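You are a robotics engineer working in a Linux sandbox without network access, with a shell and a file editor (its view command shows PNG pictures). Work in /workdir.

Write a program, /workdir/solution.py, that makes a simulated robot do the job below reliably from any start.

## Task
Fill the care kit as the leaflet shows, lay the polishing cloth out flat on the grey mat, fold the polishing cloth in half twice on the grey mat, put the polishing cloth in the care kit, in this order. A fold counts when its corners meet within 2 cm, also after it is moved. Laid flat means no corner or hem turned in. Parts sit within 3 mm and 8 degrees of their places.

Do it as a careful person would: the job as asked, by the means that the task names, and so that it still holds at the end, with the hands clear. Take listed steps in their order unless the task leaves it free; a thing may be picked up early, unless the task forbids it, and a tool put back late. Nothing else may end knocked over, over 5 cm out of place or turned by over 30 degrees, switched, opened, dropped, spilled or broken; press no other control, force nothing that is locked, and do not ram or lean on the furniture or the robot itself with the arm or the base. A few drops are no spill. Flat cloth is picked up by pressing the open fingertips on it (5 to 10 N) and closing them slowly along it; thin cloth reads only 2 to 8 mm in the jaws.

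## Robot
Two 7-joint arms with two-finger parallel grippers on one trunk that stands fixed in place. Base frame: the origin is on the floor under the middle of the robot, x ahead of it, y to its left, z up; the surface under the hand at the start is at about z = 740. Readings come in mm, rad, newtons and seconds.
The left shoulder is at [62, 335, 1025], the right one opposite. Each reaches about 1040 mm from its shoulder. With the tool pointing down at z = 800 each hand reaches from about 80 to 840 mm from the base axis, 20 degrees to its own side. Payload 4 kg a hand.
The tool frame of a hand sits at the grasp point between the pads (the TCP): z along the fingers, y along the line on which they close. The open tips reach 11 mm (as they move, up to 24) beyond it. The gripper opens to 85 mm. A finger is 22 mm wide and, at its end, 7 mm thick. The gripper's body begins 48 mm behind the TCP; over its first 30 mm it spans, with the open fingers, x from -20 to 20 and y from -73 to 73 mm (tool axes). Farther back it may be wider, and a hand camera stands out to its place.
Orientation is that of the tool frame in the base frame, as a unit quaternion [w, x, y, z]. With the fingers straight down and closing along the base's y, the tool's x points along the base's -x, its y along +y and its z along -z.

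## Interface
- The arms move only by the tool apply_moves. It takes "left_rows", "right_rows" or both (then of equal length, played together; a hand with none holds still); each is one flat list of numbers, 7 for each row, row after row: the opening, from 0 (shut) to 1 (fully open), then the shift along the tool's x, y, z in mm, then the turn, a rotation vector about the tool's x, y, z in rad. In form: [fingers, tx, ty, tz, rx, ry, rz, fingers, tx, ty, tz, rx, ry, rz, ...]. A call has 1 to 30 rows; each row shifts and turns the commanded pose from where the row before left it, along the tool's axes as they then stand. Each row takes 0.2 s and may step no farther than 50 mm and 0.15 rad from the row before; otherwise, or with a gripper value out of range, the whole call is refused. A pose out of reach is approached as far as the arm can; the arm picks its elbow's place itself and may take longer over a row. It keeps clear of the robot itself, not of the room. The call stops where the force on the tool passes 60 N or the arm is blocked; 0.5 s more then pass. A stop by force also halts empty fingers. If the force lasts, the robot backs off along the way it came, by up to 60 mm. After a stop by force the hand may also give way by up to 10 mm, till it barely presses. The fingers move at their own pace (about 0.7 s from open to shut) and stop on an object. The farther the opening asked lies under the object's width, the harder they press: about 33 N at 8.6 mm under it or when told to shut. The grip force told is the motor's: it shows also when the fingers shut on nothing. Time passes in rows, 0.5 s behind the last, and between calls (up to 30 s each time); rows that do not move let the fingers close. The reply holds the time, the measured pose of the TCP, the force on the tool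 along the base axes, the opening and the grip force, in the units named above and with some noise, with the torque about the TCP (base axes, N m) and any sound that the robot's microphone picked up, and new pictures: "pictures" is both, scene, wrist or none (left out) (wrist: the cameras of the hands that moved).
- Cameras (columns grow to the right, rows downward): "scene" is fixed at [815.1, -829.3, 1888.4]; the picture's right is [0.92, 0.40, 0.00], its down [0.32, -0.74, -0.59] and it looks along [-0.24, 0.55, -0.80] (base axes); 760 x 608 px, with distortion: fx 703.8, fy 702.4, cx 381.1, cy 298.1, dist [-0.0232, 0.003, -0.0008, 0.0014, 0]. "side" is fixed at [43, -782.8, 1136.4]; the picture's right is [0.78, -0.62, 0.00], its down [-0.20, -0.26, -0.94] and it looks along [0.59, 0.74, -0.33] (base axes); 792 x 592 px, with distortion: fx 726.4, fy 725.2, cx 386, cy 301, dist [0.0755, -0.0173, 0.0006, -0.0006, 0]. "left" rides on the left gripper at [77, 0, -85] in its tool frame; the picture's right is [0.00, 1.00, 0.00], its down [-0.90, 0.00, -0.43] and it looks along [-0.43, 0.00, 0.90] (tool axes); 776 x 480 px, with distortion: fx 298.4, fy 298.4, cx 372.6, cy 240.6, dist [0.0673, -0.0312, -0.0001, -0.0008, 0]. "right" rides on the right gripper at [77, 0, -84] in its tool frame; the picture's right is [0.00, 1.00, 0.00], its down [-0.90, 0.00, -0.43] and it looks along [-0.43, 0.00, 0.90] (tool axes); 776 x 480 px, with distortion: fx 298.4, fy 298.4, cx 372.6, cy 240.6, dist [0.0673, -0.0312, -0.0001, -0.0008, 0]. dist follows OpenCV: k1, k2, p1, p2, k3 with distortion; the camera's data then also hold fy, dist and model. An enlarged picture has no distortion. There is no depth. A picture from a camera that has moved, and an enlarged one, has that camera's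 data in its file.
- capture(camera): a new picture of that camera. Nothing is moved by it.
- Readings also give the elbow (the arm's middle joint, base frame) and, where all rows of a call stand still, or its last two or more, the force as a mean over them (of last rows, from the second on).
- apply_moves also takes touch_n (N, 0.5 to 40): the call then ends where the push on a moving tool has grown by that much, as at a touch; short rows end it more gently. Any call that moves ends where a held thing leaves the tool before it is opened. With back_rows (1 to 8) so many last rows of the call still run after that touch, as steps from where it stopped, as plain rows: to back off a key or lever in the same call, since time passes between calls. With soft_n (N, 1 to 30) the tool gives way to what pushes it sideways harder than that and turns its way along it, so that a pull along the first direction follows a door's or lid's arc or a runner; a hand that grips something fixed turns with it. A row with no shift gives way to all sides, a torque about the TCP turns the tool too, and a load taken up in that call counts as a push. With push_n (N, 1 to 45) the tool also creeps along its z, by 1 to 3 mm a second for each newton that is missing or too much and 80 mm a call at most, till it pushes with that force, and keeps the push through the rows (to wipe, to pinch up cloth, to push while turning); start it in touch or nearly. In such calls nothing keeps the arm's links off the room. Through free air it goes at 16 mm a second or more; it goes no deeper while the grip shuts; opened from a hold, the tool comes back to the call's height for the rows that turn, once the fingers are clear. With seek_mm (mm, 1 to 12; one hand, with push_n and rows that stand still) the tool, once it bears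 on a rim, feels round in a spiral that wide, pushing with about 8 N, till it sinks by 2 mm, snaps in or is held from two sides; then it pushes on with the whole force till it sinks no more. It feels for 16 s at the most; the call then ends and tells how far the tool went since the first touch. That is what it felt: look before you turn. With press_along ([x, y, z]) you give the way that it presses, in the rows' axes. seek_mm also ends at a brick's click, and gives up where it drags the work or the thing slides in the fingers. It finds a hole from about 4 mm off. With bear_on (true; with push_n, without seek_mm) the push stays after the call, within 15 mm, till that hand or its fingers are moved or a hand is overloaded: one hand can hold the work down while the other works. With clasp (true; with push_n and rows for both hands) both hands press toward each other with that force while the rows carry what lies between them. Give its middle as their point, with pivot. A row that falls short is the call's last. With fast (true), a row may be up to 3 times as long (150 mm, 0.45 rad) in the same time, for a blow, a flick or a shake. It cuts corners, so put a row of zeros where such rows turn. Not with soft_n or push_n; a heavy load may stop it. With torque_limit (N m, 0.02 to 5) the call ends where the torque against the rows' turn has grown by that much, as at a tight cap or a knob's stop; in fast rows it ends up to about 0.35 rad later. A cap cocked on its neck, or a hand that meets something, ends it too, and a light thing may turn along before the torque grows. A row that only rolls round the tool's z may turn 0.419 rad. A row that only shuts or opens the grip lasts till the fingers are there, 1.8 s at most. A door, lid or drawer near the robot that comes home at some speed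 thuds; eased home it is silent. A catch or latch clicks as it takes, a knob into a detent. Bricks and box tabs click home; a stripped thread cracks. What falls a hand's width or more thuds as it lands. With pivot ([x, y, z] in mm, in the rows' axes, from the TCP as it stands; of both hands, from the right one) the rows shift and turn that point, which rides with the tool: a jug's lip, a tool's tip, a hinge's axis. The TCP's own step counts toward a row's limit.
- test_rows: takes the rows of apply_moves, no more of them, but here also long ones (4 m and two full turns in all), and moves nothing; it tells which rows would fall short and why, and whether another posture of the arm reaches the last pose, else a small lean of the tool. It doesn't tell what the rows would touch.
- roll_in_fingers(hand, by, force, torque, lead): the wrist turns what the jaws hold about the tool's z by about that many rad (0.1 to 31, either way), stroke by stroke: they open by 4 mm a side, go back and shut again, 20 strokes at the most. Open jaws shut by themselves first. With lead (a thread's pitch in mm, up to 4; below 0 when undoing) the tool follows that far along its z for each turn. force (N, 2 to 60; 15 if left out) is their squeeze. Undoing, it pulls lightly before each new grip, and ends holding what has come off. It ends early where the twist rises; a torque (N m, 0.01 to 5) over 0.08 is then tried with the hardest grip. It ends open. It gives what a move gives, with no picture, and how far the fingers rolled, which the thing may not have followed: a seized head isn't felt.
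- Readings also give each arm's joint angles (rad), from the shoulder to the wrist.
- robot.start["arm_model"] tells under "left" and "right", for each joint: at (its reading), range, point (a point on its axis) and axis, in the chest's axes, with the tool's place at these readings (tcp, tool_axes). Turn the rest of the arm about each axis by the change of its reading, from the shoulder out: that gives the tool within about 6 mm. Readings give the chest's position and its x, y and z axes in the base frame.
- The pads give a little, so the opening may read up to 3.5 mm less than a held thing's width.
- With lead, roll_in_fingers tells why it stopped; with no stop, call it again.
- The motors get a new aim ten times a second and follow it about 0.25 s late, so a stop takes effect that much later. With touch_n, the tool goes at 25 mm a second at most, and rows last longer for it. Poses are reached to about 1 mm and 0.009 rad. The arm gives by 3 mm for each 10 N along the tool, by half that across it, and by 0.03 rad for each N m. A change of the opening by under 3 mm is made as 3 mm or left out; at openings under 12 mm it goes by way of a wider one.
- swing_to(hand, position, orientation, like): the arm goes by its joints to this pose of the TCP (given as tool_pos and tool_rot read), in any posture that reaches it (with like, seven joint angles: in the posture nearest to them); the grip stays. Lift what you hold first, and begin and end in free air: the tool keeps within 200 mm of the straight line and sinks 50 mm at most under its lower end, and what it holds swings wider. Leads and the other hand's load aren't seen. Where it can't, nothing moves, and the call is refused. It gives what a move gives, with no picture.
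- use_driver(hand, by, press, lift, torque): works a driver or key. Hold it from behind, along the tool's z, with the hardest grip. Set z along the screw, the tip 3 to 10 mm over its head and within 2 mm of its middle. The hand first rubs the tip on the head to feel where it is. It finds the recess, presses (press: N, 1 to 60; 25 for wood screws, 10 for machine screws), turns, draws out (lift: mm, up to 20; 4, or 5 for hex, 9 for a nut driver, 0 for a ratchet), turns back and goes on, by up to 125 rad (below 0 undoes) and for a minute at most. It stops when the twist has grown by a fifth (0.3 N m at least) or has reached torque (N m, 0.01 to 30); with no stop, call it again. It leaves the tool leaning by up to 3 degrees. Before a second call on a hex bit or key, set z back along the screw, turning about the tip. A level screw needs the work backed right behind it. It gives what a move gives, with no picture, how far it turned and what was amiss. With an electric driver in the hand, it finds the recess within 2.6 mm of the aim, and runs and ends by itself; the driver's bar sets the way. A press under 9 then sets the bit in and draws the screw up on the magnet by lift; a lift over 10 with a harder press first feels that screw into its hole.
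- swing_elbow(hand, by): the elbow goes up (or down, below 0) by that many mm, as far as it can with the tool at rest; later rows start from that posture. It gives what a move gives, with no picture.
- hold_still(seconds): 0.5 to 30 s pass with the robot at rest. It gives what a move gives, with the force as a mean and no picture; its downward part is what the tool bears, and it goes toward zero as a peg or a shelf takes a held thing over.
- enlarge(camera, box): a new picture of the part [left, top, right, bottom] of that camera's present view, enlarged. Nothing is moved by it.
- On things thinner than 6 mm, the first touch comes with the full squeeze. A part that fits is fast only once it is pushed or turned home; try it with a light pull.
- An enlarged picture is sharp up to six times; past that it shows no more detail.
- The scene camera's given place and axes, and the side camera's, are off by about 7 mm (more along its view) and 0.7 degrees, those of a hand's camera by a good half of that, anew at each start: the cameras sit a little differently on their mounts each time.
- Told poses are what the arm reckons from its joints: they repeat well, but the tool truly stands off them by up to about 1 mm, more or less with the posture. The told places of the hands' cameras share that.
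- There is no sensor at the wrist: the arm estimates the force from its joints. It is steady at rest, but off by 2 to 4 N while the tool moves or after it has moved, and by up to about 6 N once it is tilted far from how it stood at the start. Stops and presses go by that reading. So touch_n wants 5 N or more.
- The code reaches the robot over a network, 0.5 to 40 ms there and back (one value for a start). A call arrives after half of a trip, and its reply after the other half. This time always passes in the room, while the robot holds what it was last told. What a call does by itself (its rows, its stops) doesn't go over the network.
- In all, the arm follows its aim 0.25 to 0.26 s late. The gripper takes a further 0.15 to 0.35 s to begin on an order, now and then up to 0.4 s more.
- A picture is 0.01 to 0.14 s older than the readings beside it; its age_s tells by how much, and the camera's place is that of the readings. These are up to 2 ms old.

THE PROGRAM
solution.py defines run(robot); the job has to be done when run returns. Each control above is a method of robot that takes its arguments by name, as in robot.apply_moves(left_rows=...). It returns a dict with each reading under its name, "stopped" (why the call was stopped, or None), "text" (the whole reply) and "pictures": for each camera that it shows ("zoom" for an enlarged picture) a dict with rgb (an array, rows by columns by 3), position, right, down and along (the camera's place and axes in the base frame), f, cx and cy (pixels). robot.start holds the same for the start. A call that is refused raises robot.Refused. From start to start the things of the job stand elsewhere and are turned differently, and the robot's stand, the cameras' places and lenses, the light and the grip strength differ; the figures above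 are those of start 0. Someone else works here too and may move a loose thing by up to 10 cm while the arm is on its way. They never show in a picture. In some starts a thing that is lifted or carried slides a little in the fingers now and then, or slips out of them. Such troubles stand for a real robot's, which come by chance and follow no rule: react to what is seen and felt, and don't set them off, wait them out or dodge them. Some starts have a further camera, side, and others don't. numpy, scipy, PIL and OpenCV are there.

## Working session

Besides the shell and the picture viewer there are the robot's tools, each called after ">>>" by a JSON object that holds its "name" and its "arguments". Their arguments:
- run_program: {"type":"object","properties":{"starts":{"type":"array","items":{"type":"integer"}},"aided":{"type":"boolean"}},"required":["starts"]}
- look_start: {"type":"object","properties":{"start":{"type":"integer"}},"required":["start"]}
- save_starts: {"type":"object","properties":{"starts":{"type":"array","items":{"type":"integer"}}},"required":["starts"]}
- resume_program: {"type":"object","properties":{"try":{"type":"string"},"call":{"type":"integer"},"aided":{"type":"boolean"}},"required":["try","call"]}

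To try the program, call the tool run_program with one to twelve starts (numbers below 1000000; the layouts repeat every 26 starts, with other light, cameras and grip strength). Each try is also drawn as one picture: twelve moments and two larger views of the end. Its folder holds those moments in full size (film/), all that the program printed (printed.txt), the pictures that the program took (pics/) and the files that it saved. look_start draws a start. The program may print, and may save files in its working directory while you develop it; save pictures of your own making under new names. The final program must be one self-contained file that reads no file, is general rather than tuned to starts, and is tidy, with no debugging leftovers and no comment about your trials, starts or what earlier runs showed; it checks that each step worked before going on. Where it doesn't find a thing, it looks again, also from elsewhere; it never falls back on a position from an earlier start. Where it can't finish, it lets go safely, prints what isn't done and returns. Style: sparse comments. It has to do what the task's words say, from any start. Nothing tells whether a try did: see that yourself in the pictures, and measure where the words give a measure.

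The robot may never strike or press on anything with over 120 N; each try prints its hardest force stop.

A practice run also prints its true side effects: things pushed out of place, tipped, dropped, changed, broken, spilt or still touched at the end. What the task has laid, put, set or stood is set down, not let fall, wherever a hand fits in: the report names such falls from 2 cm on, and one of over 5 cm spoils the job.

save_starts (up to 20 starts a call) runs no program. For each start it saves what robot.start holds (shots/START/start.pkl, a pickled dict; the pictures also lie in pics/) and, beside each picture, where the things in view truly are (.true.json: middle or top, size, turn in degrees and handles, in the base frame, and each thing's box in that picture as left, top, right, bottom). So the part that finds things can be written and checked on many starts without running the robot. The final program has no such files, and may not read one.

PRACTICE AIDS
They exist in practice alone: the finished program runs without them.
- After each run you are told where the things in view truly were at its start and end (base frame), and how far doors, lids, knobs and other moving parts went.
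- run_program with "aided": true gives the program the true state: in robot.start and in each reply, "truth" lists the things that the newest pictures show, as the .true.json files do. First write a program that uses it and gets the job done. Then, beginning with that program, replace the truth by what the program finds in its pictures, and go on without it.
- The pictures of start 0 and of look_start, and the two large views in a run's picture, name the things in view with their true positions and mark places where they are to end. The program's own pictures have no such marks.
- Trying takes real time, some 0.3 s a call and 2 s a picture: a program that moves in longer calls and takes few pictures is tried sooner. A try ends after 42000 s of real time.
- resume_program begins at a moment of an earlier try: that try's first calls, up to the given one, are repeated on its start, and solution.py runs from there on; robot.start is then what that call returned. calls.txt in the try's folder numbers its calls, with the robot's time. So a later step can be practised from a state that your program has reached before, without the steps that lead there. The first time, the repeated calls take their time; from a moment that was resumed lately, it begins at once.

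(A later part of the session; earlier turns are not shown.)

```bash
cd /workdir && ls && wc -l src/*.py && cat src/h_cloth.py
```

```text
dev
pics
runs
shots
solution.py
src
src_v23
src_v25
src_v44
src_v49
start0
view
   68 src/a_base.py
   88 src/b_view.py
  150 src/c_site.py
  159 src/d_part_sight.py
   98 src/e_cloth_sight.py
  175 src/f_arms.py
  305 src/g_parts.py
  410 src/h_cloth.py
   23 src/i_run.py
 1476 total
# ---------------------------------------------------------------- handling the cloth

V = dict(press=4, tail=12.5, inset=11, drag=26, pre=26, thick=2.4, sweep=5, pin=42)
LEANING, UPRIGHT = {"left": 26, "right": 22}, {"left": 44, "right": 2}


def abreast(points, azimuth, tilt=0.0, width=0.0, leans=LEANING):
    """Both hands leaning toward each other, closing along the azimuth, tilted that way too."""
    return {hand: touching(point, turn(heading(azimuth - 90), tilt) @ aim(azimuth - 90 * SIDE[hand], leans[hand]), width)
            for hand, point in points.items()}


def either_side(centre, azimuth, half):
    return {hand: centre + heading(azimuth + 90) * SIDE[hand] * half for hand in HANDS}


class Folder:
    """A fold is made by pinching both ends of its line, lifting, and drawing the hanging halves down flat."""

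    CORNER_PINCH = 38

    def __init__(self, arms, mat, kit):
        self.arms, self.mat, self.kit = arms, mat, kit
        self.chance = np.random.default_rng(0)
        self.last_area, self.stage = 0.0, 0

    def look(self, *legs, azimuth=0.0):
        back = max(-120, 510 - self.mat.x)
        above = {hand: Pose(self.mat.at(back, SIDE[hand] * 115, TABLE + 260), aim(0, 22), 85) for hand in HANDS}
        views = self.arms.look(*legs, above)
        self.arms.ease()
        return Outline(views.values(), self.mat.at(z=CLOTH + 1), azimuth)

    def on_mat(self, cloth):
        return abs(self.mat.local(cloth.points)).max() < MAT_HALF + 10

    def in_kit(self, cloth):
        x, y = self.kit.local(cloth.points).T
        return -260 < x.min() and x.max() < -INSERT_HALF[0] and abs(y).max() < INSERT_HALF[1]

    def aside(self, hand):
        return {hand: Pose(self.mat.at(-110, SIDE[hand] * 430, TABLE + 260), aim(0, 20), 85)}

    def lifted(self, height, hands=HANDS):
        return {hand: self.arms.moved(hand, UP * height) for hand in hands}

    def pinch(self, grip, width, *approach, press=3.2, pace=6):
        """Presses the open tips on the cloth and shuts them slowly; grip(height, opening) gives the poses."""
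        arms, hands = self.arms, list(grip(0, 0))
        closing = np.linspace(width, 13, int((width - 13) / pace) + 1)[1:]
        arms.go(*approach, grip(14, width))
        arms.go(*(grip(z, width) for z in (5, 0, -press, -press)), *(grip(-press, w) for w in closing), grip(-2, 0), grip(-2, 0))
        return all(arms.holds(hand) for hand in hands)

    def plough(self, pins, azimuth, widths, thickness, leans, again=False):
        """Each hand's far finger pins the cloth while its near one slides along the mat and pushes the edge up against it."""
        most = max(widths.values())

        def grip(z, w):
            poses = {}
            for hand, pin in pins.items():
                own = min(w, widths[hand])
                tilt = math.degrees(math.asin(thickness / (max(own, 14) + 6)))
                poses.update(abreast({hand: pin - heading(azimuth) * own / 2 + UP * z}, azimuth, tilt, own, leans))
            return poses

        beside = {hand: pose._replace(place=pose.place + heading(azimuth + 90) * SIDE[hand] * 30) for hand, pose in grip(110, most).items()}
        approach = [grip(2, w) for w in np.linspace(0, most, 8)] if again else [beside, grip(45, most)]
        if not self.pinch(grip, most, *approach, press=V["press"], pace=4):
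            raise Slipped("an edge was missed")

    def unpinch(self, grip, width):
        """Opens the tips on the cloth, which smooths the pleat out again."""
        openings = [0, 0, *np.linspace(0, width, int(width / 10) + 1)[1:], width, width]
        self.arms.go(*(grip(-1.4, w) for w in openings), *(grip(z, width) for z in (4, 13, 31)))

    # Laying flat

    def corner_grip(self, hand, tip, way, inset=0.0):
        """Pinch point, closing direction and tool axes next to a tip, or None where the hand can't work."""
        point = tip + way * (V["tail"] + self.CORNER_PINCH / 2) - np.cross(UP, way) * SIDE[hand] * inset
        x, y = self.mat.local(point)
        azimuth = wrap(bearing(way) + 90 * SIDE[hand])
        lean = least_lean(hand, point + UP * 40, azimuth, 20 if x > 110 else 10)
        axes = aim(azimuth, lean)
        if abs(azimuth) > 80 or lean > 50 or not (-215 < x < 180 and -180 < y < 340 and in_reach(hand, touching(point, axes))):
            return None
        return point, way, axes

    def edge_grips(self, cloth, ends):
        """Grips at both ends of the stretch of rim between two of its points."""
        grips = {hand: self.corner_grip(hand, cloth.points[i], cloth.along(i, -50 * SIDE[hand]), V["inset"]) for hand, i in ends.items()}
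        return all(grips.values()) and grips

    def tail_grip(self, hand, cloth):
        tip = cloth.points[cloth.extreme(90 * SIDE[hand])]
        way = cloth.points[np.linalg.norm(cloth.points - tip, axis=1) < 70].mean(0) - tip
        grip = self.corner_grip(hand, tip, unit(unit(way) - vec(0, SIDE[hand] * 0.3, 0)))
        if grip is None:
            raise Blocked("the cloth's tail is out of reach")
        return grip

    def far_edge(self, cloth):
        """The two tips on the far side that are most likely neighbouring corners."""
        best, tips = (4.0, None), cloth.tips()
        for right in tips:
            for left in tips:
                rim, way = len(cloth.between(right.index, left.index)), left.place - right.place
                if rim < 345 and norm(way) > 190 and way[1] > 0.55 * norm(way):
                    passed = sum(tip.angle < 110 for tip in tips if 0 < (tip.index - right.index) % len(cloth.points) < rim - 1)
                    doubt = (abs(rim - 290) / 25 + max(0, rim - norm(way) - 45) / 15 + abs(way[0]) / 150 + passed
                             + sum(max(0, abs(tip.angle - 90) - 8) for tip in (left, right)) / 20)
                    if doubt < best[0]:
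                        best = doubt, {"left": left, "right": right}
        return best[1]

    def spread(self, grips, span=CLOTH_SIZE, length=290, ahead=1):
        """Lifts the cloth by two corners, pulls them apart and draws it down over the mat, ahead or backward."""
        arms, mat, width = self.arms, self.mat, self.CORNER_PINCH
        if not grips:
            raise Blocked("a corner is out of reach")
        half, taut = norm(grips["left"][0] - grips["right"][0]) / 2, span / 2 - V["tail"] - width
        drift = np.clip((half - taut + 3) / width, 0, 0.5)
        end = (-130, 118)[ahead > 0]

        def grip(z, w):
            return {hand: touching(point + way * drift * (width - w) + UP * z, axes, w) for hand, (point, way, axes) in grips.items()}

        def apart(back, z, half, w=0):
            points = either_side(mat.at(end - back * ahead, 0, TABLE + z), mat.yaw, half)
            least = np.interp(end - back * ahead, (-130, 100), (10, 20))
            lean = max(least_lean(hand, level(point, TABLE + max(z, 30)) + vec(10, 0, 0), mat.yaw, int(least)) for hand, point in points.items())
            return {hand: touching(point, aim(mat.yaw, lean), w) for hand, point in points.items()}

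        if not self.pinch(grip, width, grip(100, width)):
            raise Slipped("a corner was missed")
        half, drag = min(half, taut - 6), (10, V["drag"])[ahead > 0]
        back, top = length + drag + 30, length + 30
        arms.go(self.lifted(40), apart(back - 130, top - 90, half - 4), apart(back, top, half), {**apart(back, top, half), "rows": 3}, holding=HANDS)
        self.note("hung")
        slack = arms.tension()
        while half < taut + 20 and arms.tension() - slack < 3:
            half += 2.5
            arms.go(apart(back, top, half), {**apart(back, top, half), "rows": 2}, holding=HANDS)
        self.note(f"half {half - taut} {arms.tension() - slack:.1f}")
        half -= 1.5
        arms.go(apart(length - 70 + drag, length - 70, half), apart(60 + drag / 3, 60, half), apart(-6, 20, half),
                {**apart(2, 5, half - 7), "step": 6}, step=35, holding=HANDS)
        self.unpinch(lambda z, w: apart(2 - w / 10, z, half - 7 + w / 2, w), width + 16)

    def stroke(self, strokes):
        """Draws the shut fingertips over the cloth; strokes: hand -> (start, shift, depth)."""
        axes = {hand: aim(0, max(least_lean(hand, point + UP * 30, 0, 12) for point in (start, start + shift)))
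                for hand, (start, shift, _) in strokes.items()}
        rows = 3 + int(max(norm(shift) for _, shift, _ in strokes.values()) / 10)

        def at(share, z=0):
            return {hand: touching(start + shift * share + UP * (z or -depth), axes[hand], 0) for hand, (start, shift, depth) in strokes.items()}

        self.arms.go(at(0, 70), at(0, 25), {**at(0), "step": 9}, at(0), {**at(1), "rows": rows}, at(1), {**at(1, 25), "step": 10})

    def tug(self, cloth, ahead):
        """Pulls the far (1) or near (-1) corners outward, each by what its two sides lack."""
        left, right = cloth.ends(ahead)
        across, lack = unit(left - right), max(0, CLOTH_SIZE + 1 - norm(left - right))
        out = np.cross(across, UP) * ahead
        self.stroke({hand: (corner - out * 9 - across * SIDE[hand] * 11,
                            across * SIDE[hand] * lack / 2 + out * np.clip(CLOTH_SIZE - 2 - length, 2, 24), 1.8)
                     for hand, corner, length in zip(HANDS, (left, right), cloth.lengths[[0, 2]])})

    def brush(self, cloth, corner):
        """One hand pins the cloth while the other brushes a corner outward."""
        tip, out = cloth.corners[corner], heading(cloth.azimuth + 45 + 90 * corner)
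        reach = min(35, (160 - self.mat.local(tip)[0]) / out[0]) if out[0] > 0 else 35
        self.stroke({HANDS[corner > 1]: (tip - out * 62, out * (62 + reach), -0.3), HANDS[corner < 2]: (tip - out * 280, np.zeros(3), 2.2)})

    def trail(self, hand, first, last):
        """Lets the cloth hang from one hand and draws it out across the mat, from one y to another."""
        arms, other, sense = self.arms, HANDS[hand == "left"], np.sign(last - first)

        def at(y, z, w=0):
            point = self.mat.at(-70, y + sense * w / 2, CLOTH + z)
            azimuth = bearing(point - SHOULDER[hand]) * min(1, max(z, 0) / 250)
            return {hand: touching(point, aim(azimuth, least_lean(hand, level(point, CLOTH + max(z, 40)), azimuth, 10 + int(z / 16))), w)}

        high = max(arms.goal[hand].place[2], TABLE + 200)
        arms.go({other: Pose(level(arms.goal[other].place, high))}, self.aside(other))
        arms.go({hand: Pose(level(arms.goal[hand].place, high))}, at(first + 60 * sense, 380), at(first, 445), {**at(first, 445), "rows": 3},
                *(at(first + (last - first) * s, 445 - 425 * s) for s in (0.35, 0.7, 1)), {**at(last - 7 * sense, 5), "step": 6}, step=35, holding=[hand])
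        self.unpinch(lambda z, w: at(last - 7 * sense, z, w), self.CORNER_PINCH + 8)

    def pick(self, hand, point, axes):
        def grip(z, w):
            return {hand: touching(point + UP * z, axes, w)}

        self.arms.go(self.aside(HANDS[hand == "left"]))
        if not self.pinch(grip, self.CORNER_PINCH, grip(120, self.CORNER_PINCH)):
            raise Slipped("the cloth was missed")

    def shake_out(self, cloth):
        """A trailed cloth ends in a corner, and trailed from that in the opposite one; hung between those two, it shows a third."""
        x, y = self.kit.local(cloth.centre)
        if y < 115:
            self.pick("right", self.kit.at(np.clip(x, -215, -90), np.clip(y, -55, 55), KIT_FLOOR + 3), aim(self.kit.yaw, 10))
            self.trail("right", -300, 130)
            cloth = self.look()
        x, y = self.mat.local(cloth.inside).T
        spots = cloth.inside[(abs(x + 20) < 150) & (y > -150)]
        if not len(spots):
            raise Trouble("the cloth is out of reach")
        point = max(self.chance.choice(spots, 8), key=lambda spot: norm(spot - cloth.centre))
        self.pick("left", point + UP, aim(0, least_lean("left", point + UP * 120, 0, 10)))
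        self.trail("left", 310, -160)
        point, _, axes = self.tail_grip("left", self.look())
        self.pick("left", point, axes)
        self.trail("left", -190, 280)
        cloth = self.look()
        self.spread({hand: self.tail_grip(hand, cloth) for hand in HANDS}, CLOTH_SIZE * 2 ** 0.5, CLOTH_SIZE / 2 ** 0.5, -1)
        cloth = self.look()
        self.spread(self.edge_grips(cloth, {"left": cloth.extreme(90), "right": cloth.extreme(0)}))

    def put_down(self):
        """After a mishap: lays down whatever still hangs in a hand."""
        arms = self.arms
        held = [hand for hand in HANDS if arms.goal[hand].width < 1 and arms.holds(hand)]
        arms.go({hand: Pose(width=20) for hand in HANDS if hand not in held[:1]}, {hand: Pose() for hand in HANDS})
        if held:
            self.trail(held[0], *{"left": (-190, 280), "right": (-300, 130)}[held[0]])
        arms.go(self.lifted(60))

    def smooth(self, cloth):
        """Works ripples and turned corners out of a cloth that lies open."""
        brushed, tugs = [], 0
        while cloth.is_open() and self.on_mat(cloth):
            blunt = [k for k in range(4) if not cloth.is_sharp(k) and brushed.count(k) < 1 + (tugs > 0)]
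            short = [k for k in range(4) if cloth.lengths[[k - 1, k]].min() < 282 and k not in brushed]
            if blunt or short and tugs > 2:
                brushed.append((blunt + short)[0])
                self.brush(cloth, brushed[-1])
            elif tugs < 4 and (cloth.lengths < (287, 292, 287, 290)).any():
                far = cloth.lengths[3] < 290 or cloth.lengths[1] >= 292 and self.mat.local(cloth.corners)[:, 0].min() < -172
                self.tug(cloth, 1 if far else -1)
                tugs += 1
            else:
                break
            cloth = self.look()
        return cloth

    def flatten(self, cloth):
        """One round: spreads the cloth by its far edge or, where that has stopped helping, shakes it out."""
        tips, before, self.last_area = self.far_edge(cloth), self.last_area, cloth.area
        if not tips or cloth.area < before + 0.04:
            self.last_area = 0.0
            self.shake_out(cloth)
            return self.smooth(self.look())
        if norm(tips["left"].place - tips["right"].place) < 270:
            self.stroke({hand: (tip.place + tip.inward * 13, -tip.inward * V["pre"], 1.8) for hand, tip in tips.items()})
            cloth = self.look()
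            tips = {hand: min(cloth.tips(), key=lambda new: norm(new.place - tip.place + tip.inward * V["pre"]), default=tip) for hand, tip in tips.items()}
        self.spread(self.edge_grips(cloth, {hand: tip.index for hand, tip in tips.items()}))
        return self.smooth(self.look())

    # Folding

    def lay(self, grip, length, lead):
        """Draws the hanging fold down; grip(distance from the end, height, share of the way) gives the poses."""
        self.arms.go(grip(length + lead, length + 6, 0), grip(length + lead * 0.55, length - 16, 0.1), grip(length - 4, length - 26, 0.2),
                     grip(length / 2 + 2, 0.43 * length, 0.55), grip(15, 10, 1), {**grip(0, 4, 1), "step": 10}, step=20, holding=HANDS)

        def opened(back, z):
            return {hand: pose._replace(width=14) for hand, pose in grip(back, z, 1).items()}

        self.arms.go({**opened(0, 8), "rows": 3}, {**opened(-34, 24), "step": 12}, opened(-20, 120))

    def lay_square(self, end, azimuth, half, length, lead, most_tilt, clearance):
        way = heading(azimuth)

        def tilts(centre):
            return [tilt for tilt in range(0, 56, 2) if all(
                in_reach(*item) for item in abreast(either_side(centre, azimuth, half), azimuth, tilt).items())] or [30]

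        first = min(tilts(end + way * (length + lead) + UP * (length + clearance)))
        last = min(most_tilt, max(tilts(end - way * 34 + UP * 20)))

        def grip(back, z, share):
            return abreast(either_side(end + way * back + UP * z, azimuth, half), azimuth, first + (last - first) * share)

        self.arms.go(grip(length + lead, length + clearance, 0), step=30, holding=HANDS)
        self.lay(grip, length, lead)

    def fold_once(self, cloth, width=42):
        """Gives the outline of the strip."""
        arms, mat = self.arms, self.mat
        near, far = cloth.middle(1), cloth.middle(3)
        way = unit(far - near)
        points = {"left": far - way * 13, "right": near + way * 13}
        lean = least_lean("left", points["left"] + UP * 100, bearing(way), 10)
        leans = {"left": lean, "right": max(5, lean - 22)}

        def grip(z, w):
            return {hand: touching(points[hand] + UP * z, aim(bearing(way), leans[hand]), w) for hand in HANDS}

        beside = {hand: pose._replace(place=pose.place + vec(0, SIDE[hand] * 100, 0)) for hand, pose in grip(140, width).items()}
        if not self.pinch(grip, width, beside, grip(60, width)):
            raise Slipped("an edge was missed")
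        half, drag = min(137.5, norm(points["left"] - points["right"]) / 2 + 3), np.interp(mat.x, (565, 615), (-79, -70))
        end = vec(mat.x - np.interp(mat.x, (565, 615), (30, 43)), np.clip(70, mat.y - 5, mat.y + 120), CLOTH)
        tilts = {"left": (25, 42), "right": (0, 32)}

        def hang(back, z, share):
            return {hand: touching(point, turn(heading(drag - 90), np.interp(share, (0, 1), tilts[hand])) @ aim(drag + 90, leans[hand]))
                    for hand, point in either_side(end + heading(drag) * back + UP * z, drag, half).items()}

        arms.go(self.lifted(110), hang(182, 150, 0), step=35, holding=HANDS)
        self.lay(hang, 132, 50)
        return self.look({hand: arms.moved(hand, vec(0, SIDE[hand] * 80, 40)) for hand in HANDS}, azimuth=drag + 90)

    def fold_twice(self, strip):
        """Draws the strip within reach and lays its near end on the far one; gives the outline of the square."""
        arms, mat, deep = self.arms, self.mat, {"left": 34, "right": 46}
        point, along = strip.line(2)
        frame = Frame(*point[:2], bearing(along))
        x, y = frame.local(strip.points).T
        close = y[x < x.min() + 40]
        lanes = {"left": close.max() - 17, "right": close.min() + 14}
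        pins = {hand: frame.at(x[abs(y - lanes[hand]) < 8].min() + deep[hand], lanes[hand]) for hand in HANDS}
        bare = Chart(frame.at(x[y < close.min() + 40].min() + 15, close.min() + 20), (8, 12), 1.0, frame.yaw)
        for attempt in range(3):
            self.plough(pins, frame.yaw, {hand: deep[hand] + 12 for hand in HANDS}, V["thick"] + attempt, UPRIGHT, attempt > 0)
            left_behind = cloth_mask(arms.look({"right": Pose()}, free=False).values(), bare).mean()
            self.note(f"bare {left_behind:.2f}")
            if left_behind < 0.4:
                break
        views = arms.look({hand: arms.moved(hand, UP * 50 + along * 15) for hand in HANDS}, step=15, holding=HANDS, free=False)
        beneath = Chart(frame.at(x[y < close.min() + 60].min() + 26, close.min() + 45), (10, 35), 1.0, frame.yaw)
        self.note(f"beneath {cloth_mask(views.values(), beneath).mean():.2f}")

        end = Frame(min(675, mat.x + 60), np.clip(20, mat.y - 60, mat.y + 60) - 75, 0)

        def at(x, z, share, width=0, ahead=0):
            """Both hands; with the whole share of the way gone, the held end is due at x."""
            points = {hand: end.at(x + ahead - (deep[hand] - 3 * (hand == "left")) * share, lanes[hand] - close.min(), CLOTH + z) for hand in HANDS}
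            return abreast(points, end.yaw, 0, width, UPRIGHT)

        views = arms.look(at(-255, 75, -0.4), at(-205, 100, -0.2), at(-150, 112, 0), step=20, holding=HANDS, free=False)
        chart = Chart(end.at(0, 75, CLOTH + 1), (110, 150), 1.0)
        points = chart.points[cloth_mask(views.values(), chart) > 0]
        if not len(points):
            raise Slipped("the strip's far end is not to be seen")
        tips = [points[np.argmax(points @ heading(SIDE[hand] * 45))] for hand in HANDS]
        end = Frame(*tips[1][:2], bearing(tips[0] - tips[1]) - 90)
        x, y = end.local(points).T
        end = Frame(*end.at(x[y < 30].max(), y[x > -30].min())[:2], end.yaw)
        self.note(f"tail {np.round(end)}")
        arms.go(at(-71, 60, 0.6), at(-18, 20, 1), {**at(-3, 7, 1), "step": 8}, step=20, holding=HANDS)

        # One hand pins the fold while the other opens and brushes on, which unrolls the end that was pushed up.
        for hand, pin in (("right", at(-3, 1, 1)["left"]), ("left", at(-3, 1, 1, 56, 70)["right"])):
            legs = [at(-3, 7, 1, w, w / 4) for w in (0, 14, 28, 42, 56, 56, 56)] + [at(-3, V["sweep"], 1, 56, 14)]
            arms.go(*({HANDS[hand == "left"]: pin, hand: leg[hand]} for leg in legs),
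                    {hand: at(-3, V["sweep"], 1, 56, 88)[hand], "step": 10}, {hand: at(-3, 16, 1, 56, 88)[hand]}, {hand: at(-3, 16, 1, 56, 70)[hand]})
        return self.look(self.lifted(30), {hand: arms.moved(hand, vec(0, SIDE[hand] * 40, 90)) for hand in HANDS}, azimuth=end.yaw)

    def note(self, tag):
        pass

    def look_in_kit(self):
        arms = self.arms
        views = [arms.look({**self.aside("left"), "right": Pose(self.kit.at(-190, y, TABLE + 220), aim(self.kit.yaw, 25), 85)})["right"] for y in (70, -70)]
        self.kit = track_kit(views, self.kit, []) or self.kit
        return views

    def stow(self, square, half=56):
        """Hangs the square from its folded edge, which holds all layers, and draws it down into the kit."""
        arms, pin = self.arms, V["pin"]
        self.look_in_kit()
        point, across = square.line(1)
        frame = Frame(*point[:2], bearing(across) + 90)
        x, y = frame.local(square.points).T
        centre = (y[x < pin].min() + y[x < pin].max()) / 2
        self.plough(either_side(frame.at(pin, centre), frame.yaw, half), frame.yaw, dict.fromkeys(HANDS, pin + 14), 2.0, LEANING)
        length = CLOTH_SIZE / 2 - pin
        arms.go({hand: arms.moved(hand, heading(frame.yaw) * 40 + UP * (length + 42)) for hand in HANDS}, step=30, holding=HANDS)
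        self.note("hang")
        self.lay_square(self.kit.at(-192, 0, KIT_FLOOR + 1), self.kit.yaw, half, length, 30, 28, 45)
        arms.go(self.lifted(60))
        return Outline(self.look_in_kit(), self.kit.at(-150, 0, KIT_FLOOR + 2), self.kit.yaw)

    def reached(self, stage, cloth):
        """The cloth is as it should be after that many steps."""
        shape = (None, cloth.is_flat, cloth.is_strip, cloth.is_square, cloth.is_square)[stage]
        return stage == 0 or shape() and (self.in_kit if stage == 4 else self.on_mat)(cloth)

    def put_away(self):
        """Takes the steps in turn; one that fails is tried again or, if it has spoilt the shape, all are."""
        steps, cloth = (self.flatten, self.fold_once, self.fold_twice, self.stow), self.look()
        for _ in range(60):
            try:
                cloth = steps[self.stage](cloth)
            except (Slipped, Blocked):
                self.put_down()
                cloth = self.look(azimuth=cloth.azimuth * (self.stage > 0))
            if self.reached(self.stage + 1, cloth):
                self.stage += 1
            elif not self.reached(self.stage, cloth):
                self.stage, self.last_area = 0, 0.0
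            if self.stage == len(steps):
                return
        raise Trouble("the cloth would not take its shape")
```

```bash
cd /workdir && cat src/a_base.py src/f_arms.py src/i_run.py && cat dev/w1.py dev/mk.sh
```

```text
"""Fill the care kit, spread the polishing cloth, fold it twice and lay it in the kit."""
import contextlib
import math
import re
from collections import namedtuple

import cv2
import numpy as np
from scipy import ndimage
from scipy.optimize import least_squares, minimize
from scipy.spatial.transform import Rotation

HANDS = ("left", "right")
SIDE = {"left": 1, "right": -1}
TABLE = 740.0
UP = np.array([0.0, 0.0, 1.0])


class Trouble(Exception):
    """A step that could not be done."""


def vec(*values):
    return np.array(values, float)


def norm(v):
    return float(np.linalg.norm(v))


def unit(v):
    return v / max(norm(v), 1e-9)


def level(p, z=0.0):
    return vec(p[0], p[1], z)


def heading(degrees):
    return vec(math.cos(math.radians(degrees)), math.sin(math.radians(degrees)), 0)


def bearing(v):
    return math.degrees(math.atan2(v[1], v[0]))


def wrap(angle, period=360):
    return (angle + period / 2) % period - period / 2


def turn(axis, degrees):
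    return Rotation.from_rotvec(unit(axis) * math.radians(degrees)).as_matrix()


def aim(azimuth=0.0, lean=0.0):
    """Tool axes with the camera on the azimuth side and the fingers leaning that way."""
    return Rotation.from_euler("ZY", [azimuth, -lean], degrees=True).as_matrix() @ np.diag([1.0, -1.0, -1.0])


def tip_length(width):
    return math.sqrt(57.15 ** 2 - (width / 2 - 6) ** 2) - 32.83


def circle(count):
    angles = np.arange(count) * 2 * math.pi / count
    return np.stack([np.cos(angles), np.sin(angles), np.zeros(count)], 1)


# ---------------------------------------------------------------- motion

SHOULDER = {"left": vec(62, 335, 1025), "right": vec(62, -335, 1025)}
WRIST, WRIST_RANGE = 309.5, (285, 706)
EASY_JOINTS = [-0.3, 0.5, -0.8, 1.8, 0.6, 0.9, -0.9]

Pose = namedtuple("Pose", "place axes width", defaults=(None, None, None))


class Blocked(Trouble):
    """A move was stopped by force or fell short."""


class Slipped(Trouble):
    """What was held is no longer in the fingers."""


def touching(point, axes, width=0.0):
    """The pose that puts the lowest edge of the fingertips at the point."""
    rise = 11 * abs(axes[2, 0]) + (width / 2 + 5) * abs(axes[2, 1])
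    shift = level(axes[:, 0]) * 6 * np.clip(axes[2, 0] * 4, -1, 1)
    return Pose(point - axes[:, 2] * tip_length(width) + UP * rise + shift, axes, width)


def stretch(hand, pose):
    return norm(pose.place - WRIST * pose.axes[:, 2] - SHOULDER[hand])


def in_reach(hand, pose):
    return WRIST_RANGE[0] < stretch(hand, pose) < WRIST_RANGE[1]


def least_lean(hand, point, azimuth, least):
    return next((lean for lean in range(least, 60, 2) if stretch(hand, touching(point, aim(azimuth, lean))) < WRIST_RANGE[1]), 60)


class Arms:
    """Moves the hands through legs: dicts of hand -> Pose, with optional "step" (mm a row) and "rows"."""

    def __init__(self, robot):
        self.robot, self.reply = robot, robot.start
        self.mounts = {hand: np.zeros(6) for hand in HANDS}
        self.goal = {hand: self.pose(hand) for hand in HANDS}

    def read(self, hand, name):
        return self.reply[f"{hand}_{name}"]

    def pose(self, hand):
        w, x, y, z = self.read(hand, "tool_rot")
        return Pose(vec(*self.read(hand, "tool_pos")), Rotation.from_quat([x, y, z, w]).as_matrix(),
                    min(self.read(hand, "grip_width"), 85.0))

    def moved(self, hand, shift, width=None):
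        return Pose(self.goal[hand].place + shift, None, width)

    def split(self, legs, step):
        now = {hand: self.goal[hand] for hand in HANDS if any(hand in leg for leg in legs)}
        path = []
        for leg in legs:
            end = {hand: Pose(*(a if b is None else b for a, b in zip(now[hand], leg.get(hand, Pose())))) for hand in now}
            spin = {hand: Rotation.from_matrix(now[hand].axes.T @ end[hand].axes).as_rotvec() for hand in now}
            count = math.ceil(max([leg.get("rows", 1)] + [norm(v) / 0.14 for v in spin.values()]
                                  + [norm(end[hand].place - now[hand].place) / leg.get("step", step) for hand in now]))
            for s in np.arange(1, count + 1) / count:
                path.append({hand: Pose(a.place + (end[hand].place - a.place) * s,
                                        a.axes @ Rotation.from_rotvec(spin[hand] * s).as_matrix(),
                                        a.width + (end[hand].width - a.width) * s) for hand, a in now.items()})
            now = end
        return path

    def rows(self, path):
        rows = {}
        for hand in path[0]:
            last, flat = self.goal[hand], []
            for pose in (entry[hand] for entry in path):
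                flat += [np.clip(pose.width / 85, 0, 1), *(last.axes.T @ (pose.place - last.place)),
                         *Rotation.from_matrix(last.axes.T @ pose.axes).as_rotvec()]
                last = pose
            rows[hand + "_rows"] = [float(v) for v in flat]
        return rows

    def resync(self, hands, exact):
        """Takes the measured pose for the commanded one; unless exact, only where they clearly differ."""
        for hand in hands:
            goal, now = self.goal[hand], self.pose(hand)
            turned = Rotation.from_matrix(goal.axes.T @ now.axes).magnitude() > 0.015
            self.goal[hand] = Pose(now.place, now.axes if exact or turned else goal.axes, goal.width)

    def go(self, *legs, step=45.0, holding=(), **options):
        """Plays the legs; True if they ran to the end, False if a touch ended them."""
        path, setbacks = self.split(legs, step), 0
        while path:
            batch = path[:30]
            self.reply = self.robot.apply_moves(**self.rows(batch), **options)
            self.goal.update(batch[-1])
            stopped = self.reply["stopped"] or ""
            short = re.search(r"out of reach.*?row (\d+)", self.reply["text"])
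            if stopped or short or "push_n" in options:
                self.resync(batch[0], "now the measured" in self.reply["text"])
            row = re.search(r"row (\d+)", stopped) or short
            if stopped and row:
                for hand, pose in batch[min(int(row[1]), len(batch)) - 1].items():
                    self.goal[hand] = self.goal[hand]._replace(width=pose.width)
            for hand in holding:
                if not self.holds(hand):
                    raise Slipped(f"the {hand} hand lost its hold")
            if stopped and "left the tool" not in stopped:
                if "touch_n" in options or "push_n" in options:
                    return False
                raise Blocked(stopped)
            if not row:
                path = path[30:]
                continue
            setbacks += 1
            if setbacks > 6:
                raise Blocked("a pose is out of reach")
            path = path[int(row[1]) - bool(stopped):]
            if path:
                path = self.split([path[0]], step) + path[1:]
        return True

    def holds(self, hand):
        """Shut fingers hold cloth if they stand apart at all; fingers round a part, if they press."""
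        return self.read(hand, "grip_width") > 0.5 if self.goal[hand].width < 1 else self.read(hand, "finger_force") > 4

    def tension(self):
        return (self.read("right", "contact_force")[1] - self.read("left", "contact_force")[1]) / 2

    def look(self, *legs, free=True, **options):
        """Moves, lets the arms settle and gives the views of the hands that moved."""
        hands = [hand for hand in HANDS if any(hand in leg for leg in legs)]
        path = self.split(legs + ({hands[0]: Pose()},), options.pop("step", 45.0))
        if len(path) > 30:
            self.go(*path[:-1], **options)
            path = path[-1:]
        self.go(*path, pictures="wrist", **options)
        self.resync([hand for hand in hands if free and norm(self.pose(hand).place - self.goal[hand].place) > 2], False)
        pictures = self.reply["pictures"]
        return {hand: View(pictures.get(hand) or self.robot.capture(camera=hand)["pictures"][hand],
                           self.mounts[hand], self.pose(hand)) for hand in hands}

    def at_ease(self, hand):
        """The elbow is up or a little out, and neither shoulder nor wrist is bent backward."""
        now, joints = self.pose(hand), self.read(hand, "joint angles")
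        line = unit(now.place - WRIST * now.axes[:, 2] - SHOULDER[hand])
        out, elbow = unit(np.cross(UP, line)), self.read(hand, "elbow") - SHOULDER[hand]
        swivel = math.degrees(math.atan2(SIDE[hand] * elbow @ out, elbow @ np.cross(line, out)))
        return -15 < swivel < 45 and joints[1] > 0 and joints[5] > 0 and abs(joints[6] - EASY_JOINTS[6]) < 2

    def swing(self, hand, pose):
        """Takes the arm to the pose in its easy posture; False where it can't get there that way."""
        x, y, z, w = Rotation.from_matrix(pose.axes).as_quat().tolist()
        try:
            self.reply = self.robot.swing_to(hand=hand, position=pose.place.tolist(), orientation=[w, x, y, z], like=EASY_JOINTS)
        except self.robot.Refused:
            return False
        self.goal[hand] = self.goal[hand]._replace(place=pose.place, axes=pose.axes)
        if self.reply["stopped"]:
            self.resync([hand], True)
        return not self.reply["stopped"]

    def ease(self):
        for hand in HANDS:
            if not self.at_ease(hand) and not self.swing(hand, self.goal[hand]):
                with contextlib.suppress(self.robot.Refused):
                    self.reply = self.robot.swing_elbow(hand=hand, by=400)

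    def facing(self, hand, azimuth):
        """Legs that roll the upright hand to the azimuth by the way that unwinds the wrist."""
        now = bearing(self.goal[hand].axes[:, 0])
        wound = -SIDE[hand] * math.degrees(self.read(hand, "joint angles")[6])
        change = min((wrap(azimuth - now) + k for k in (0, 360, -360)), key=lambda c: abs(wound + c))
        return [{hand: Pose(None, aim(now + change * s))} for s in (0.5, 1)]


# ---------------------------------------------------------------- the job

def survey(arms):
    """Finds the mat and the kit and calibrates the hand cameras on them; gives both and the views taken."""
    for x, y, z in ((520, 230, 330), (580, 150, 380), (480, 320, 300), (600, 280, 400)):
        high = {hand: Pose(vec(x, SIDE[hand] * y, TABLE + z), aim(0, 28), 85) for hand in HANDS}
        for hand in HANDS:
            if not arms.swing(hand, high[hand]):
                arms.go({hand: Pose(level(arms.goal[hand].place, TABLE + 320))}, *arms.facing(hand, 0))
        views = arms.look(high)
        mat, kit = find_mat(list(views.values())), find_kit(views["right"], vec(700, -300, 0), (250, 250))
        if mat is None or kit is None:
            continue
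        views = list(views.items())
        for azimuth, y, z in ((-60, 40, 230), (60, -20, 150)):
            views += arms.look({"right": Pose(kit.at(-110, y, TABLE + 150), aim(azimuth, 25)),
                                "left": Pose(mat.at(-110, 200 + azimuth, TABLE + z), aim(-azimuth, 25))}).items()
        mat, kit, error = calibrate(views, arms.mounts, mat, kit)
        if error < 0.8:
            return mat, kit, [view for _, view in views]
    raise Trouble("the mat and the kit are not to be seen")


class Enough(Exception): pass
A, B = {}, dict(drag=70, tail=18, pin=34, sweep=4)
PLAN = {364: A, 366: A, 383: A, 386: B, 365: B, 372: B, 379: A, 371: B,
        368: dict(drop='one'), 375: dict(drop='both', **B), 378: dict(drop='one', **B), 367: dict(drop='first')}
_reached = Folder.reached
def reached(self, stage, cloth):
    r = _reached(self, stage, cloth)
    if stage: log('   reached', stage, bool(r))
    if not r and (stage > 1 and stage > self.stage or self.arms.reply['t'] > LIMIT) or r and stage == 1 and 'drop' in V: raise Enough()
    return r
Folder.reached = reached
_put_down = Folder.put_down
def put_down(self):
    import sys; log('   MISHAP', repr(sys.exc_info()[1])[:150]); _put_down(self)
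Folder.put_down = put_down
_note = Folder.note
def note(self, tag):
    _note(self, tag)
    if tag == 'hung' and V.get('drop') in ('one', 'both'):
        if V['drop'] == 'both':
            self.arms.go({h: self.arms.moved(h, vec(190, 0, -60)) for h in HANDS})
        self.arms.go({h: Pose(width=20) for h in (HANDS if V['drop'] == 'both' else ['right'])}, {'right': Pose(), 'rows': 3}); V['drop'] = 'done'; self.last_area = 1
        raise Slipped('forced')
Folder.note = note
def pinch(self, grip, width, *approach, press=3.2, pace=6):
    arms, hands = self.arms, list(grip(0, 0))
    closing = np.linspace(width, 13, int((width - 13) / pace) + 1)[1:]
    arms.go(*approach, grip(14, width), *([grip(14, width)] * 3 * (pace == 4)))
    down = [grip(z, width) for z in (5, 0, -press, -press)]
    if pace == 4:
        def wrench(): return {h: np.r_[arms.read(h, 'contact_force')[2], arms.pose(h).axes[:, 0] @ arms.read(h, 'torque') * 100] for h in hands}
        a = wrench(); arms.go(*down, down[-1], down[-1]); b = wrench(); down = []; log('   load', {h: b[h] - a[h] for h in hands})
    arms.go(*down, *(grip(-press, w) for w in closing), grip(-2, 0), grip(-2, 0))
    log('   pinch', width, widths(arms))
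    return all(arms.holds(hand) for hand in hands)
Folder.pinch = pinch
for name in ('brush', 'trail', 'stroke'): traced(Folder, name)
LIMIT = 190
def run(robot):
    V.update(PLAN.get(startno(), {})); robot = Spy(robot); arms = Arms(robot); mat, kit, views = survey(arms); f = Folder(arms, mat, kit); log(V)
    if V.get('drop') == 'first': f.last_area = 1
    try:
        f.put_away(); log('DONE', arms.reply['t'], tc()[0].tolist())
    except (Trouble, Enough) as e:
        log('TROUBLE', repr(e)); say(arms, 'trouble', *HANDS)
#!/bin/bash
cd /workdir; cat src/[a-i]_*.py dev/spy.py dev/wc.py dev/w0.py "$@" > solution.py; python dev/undef.py solution.py
```

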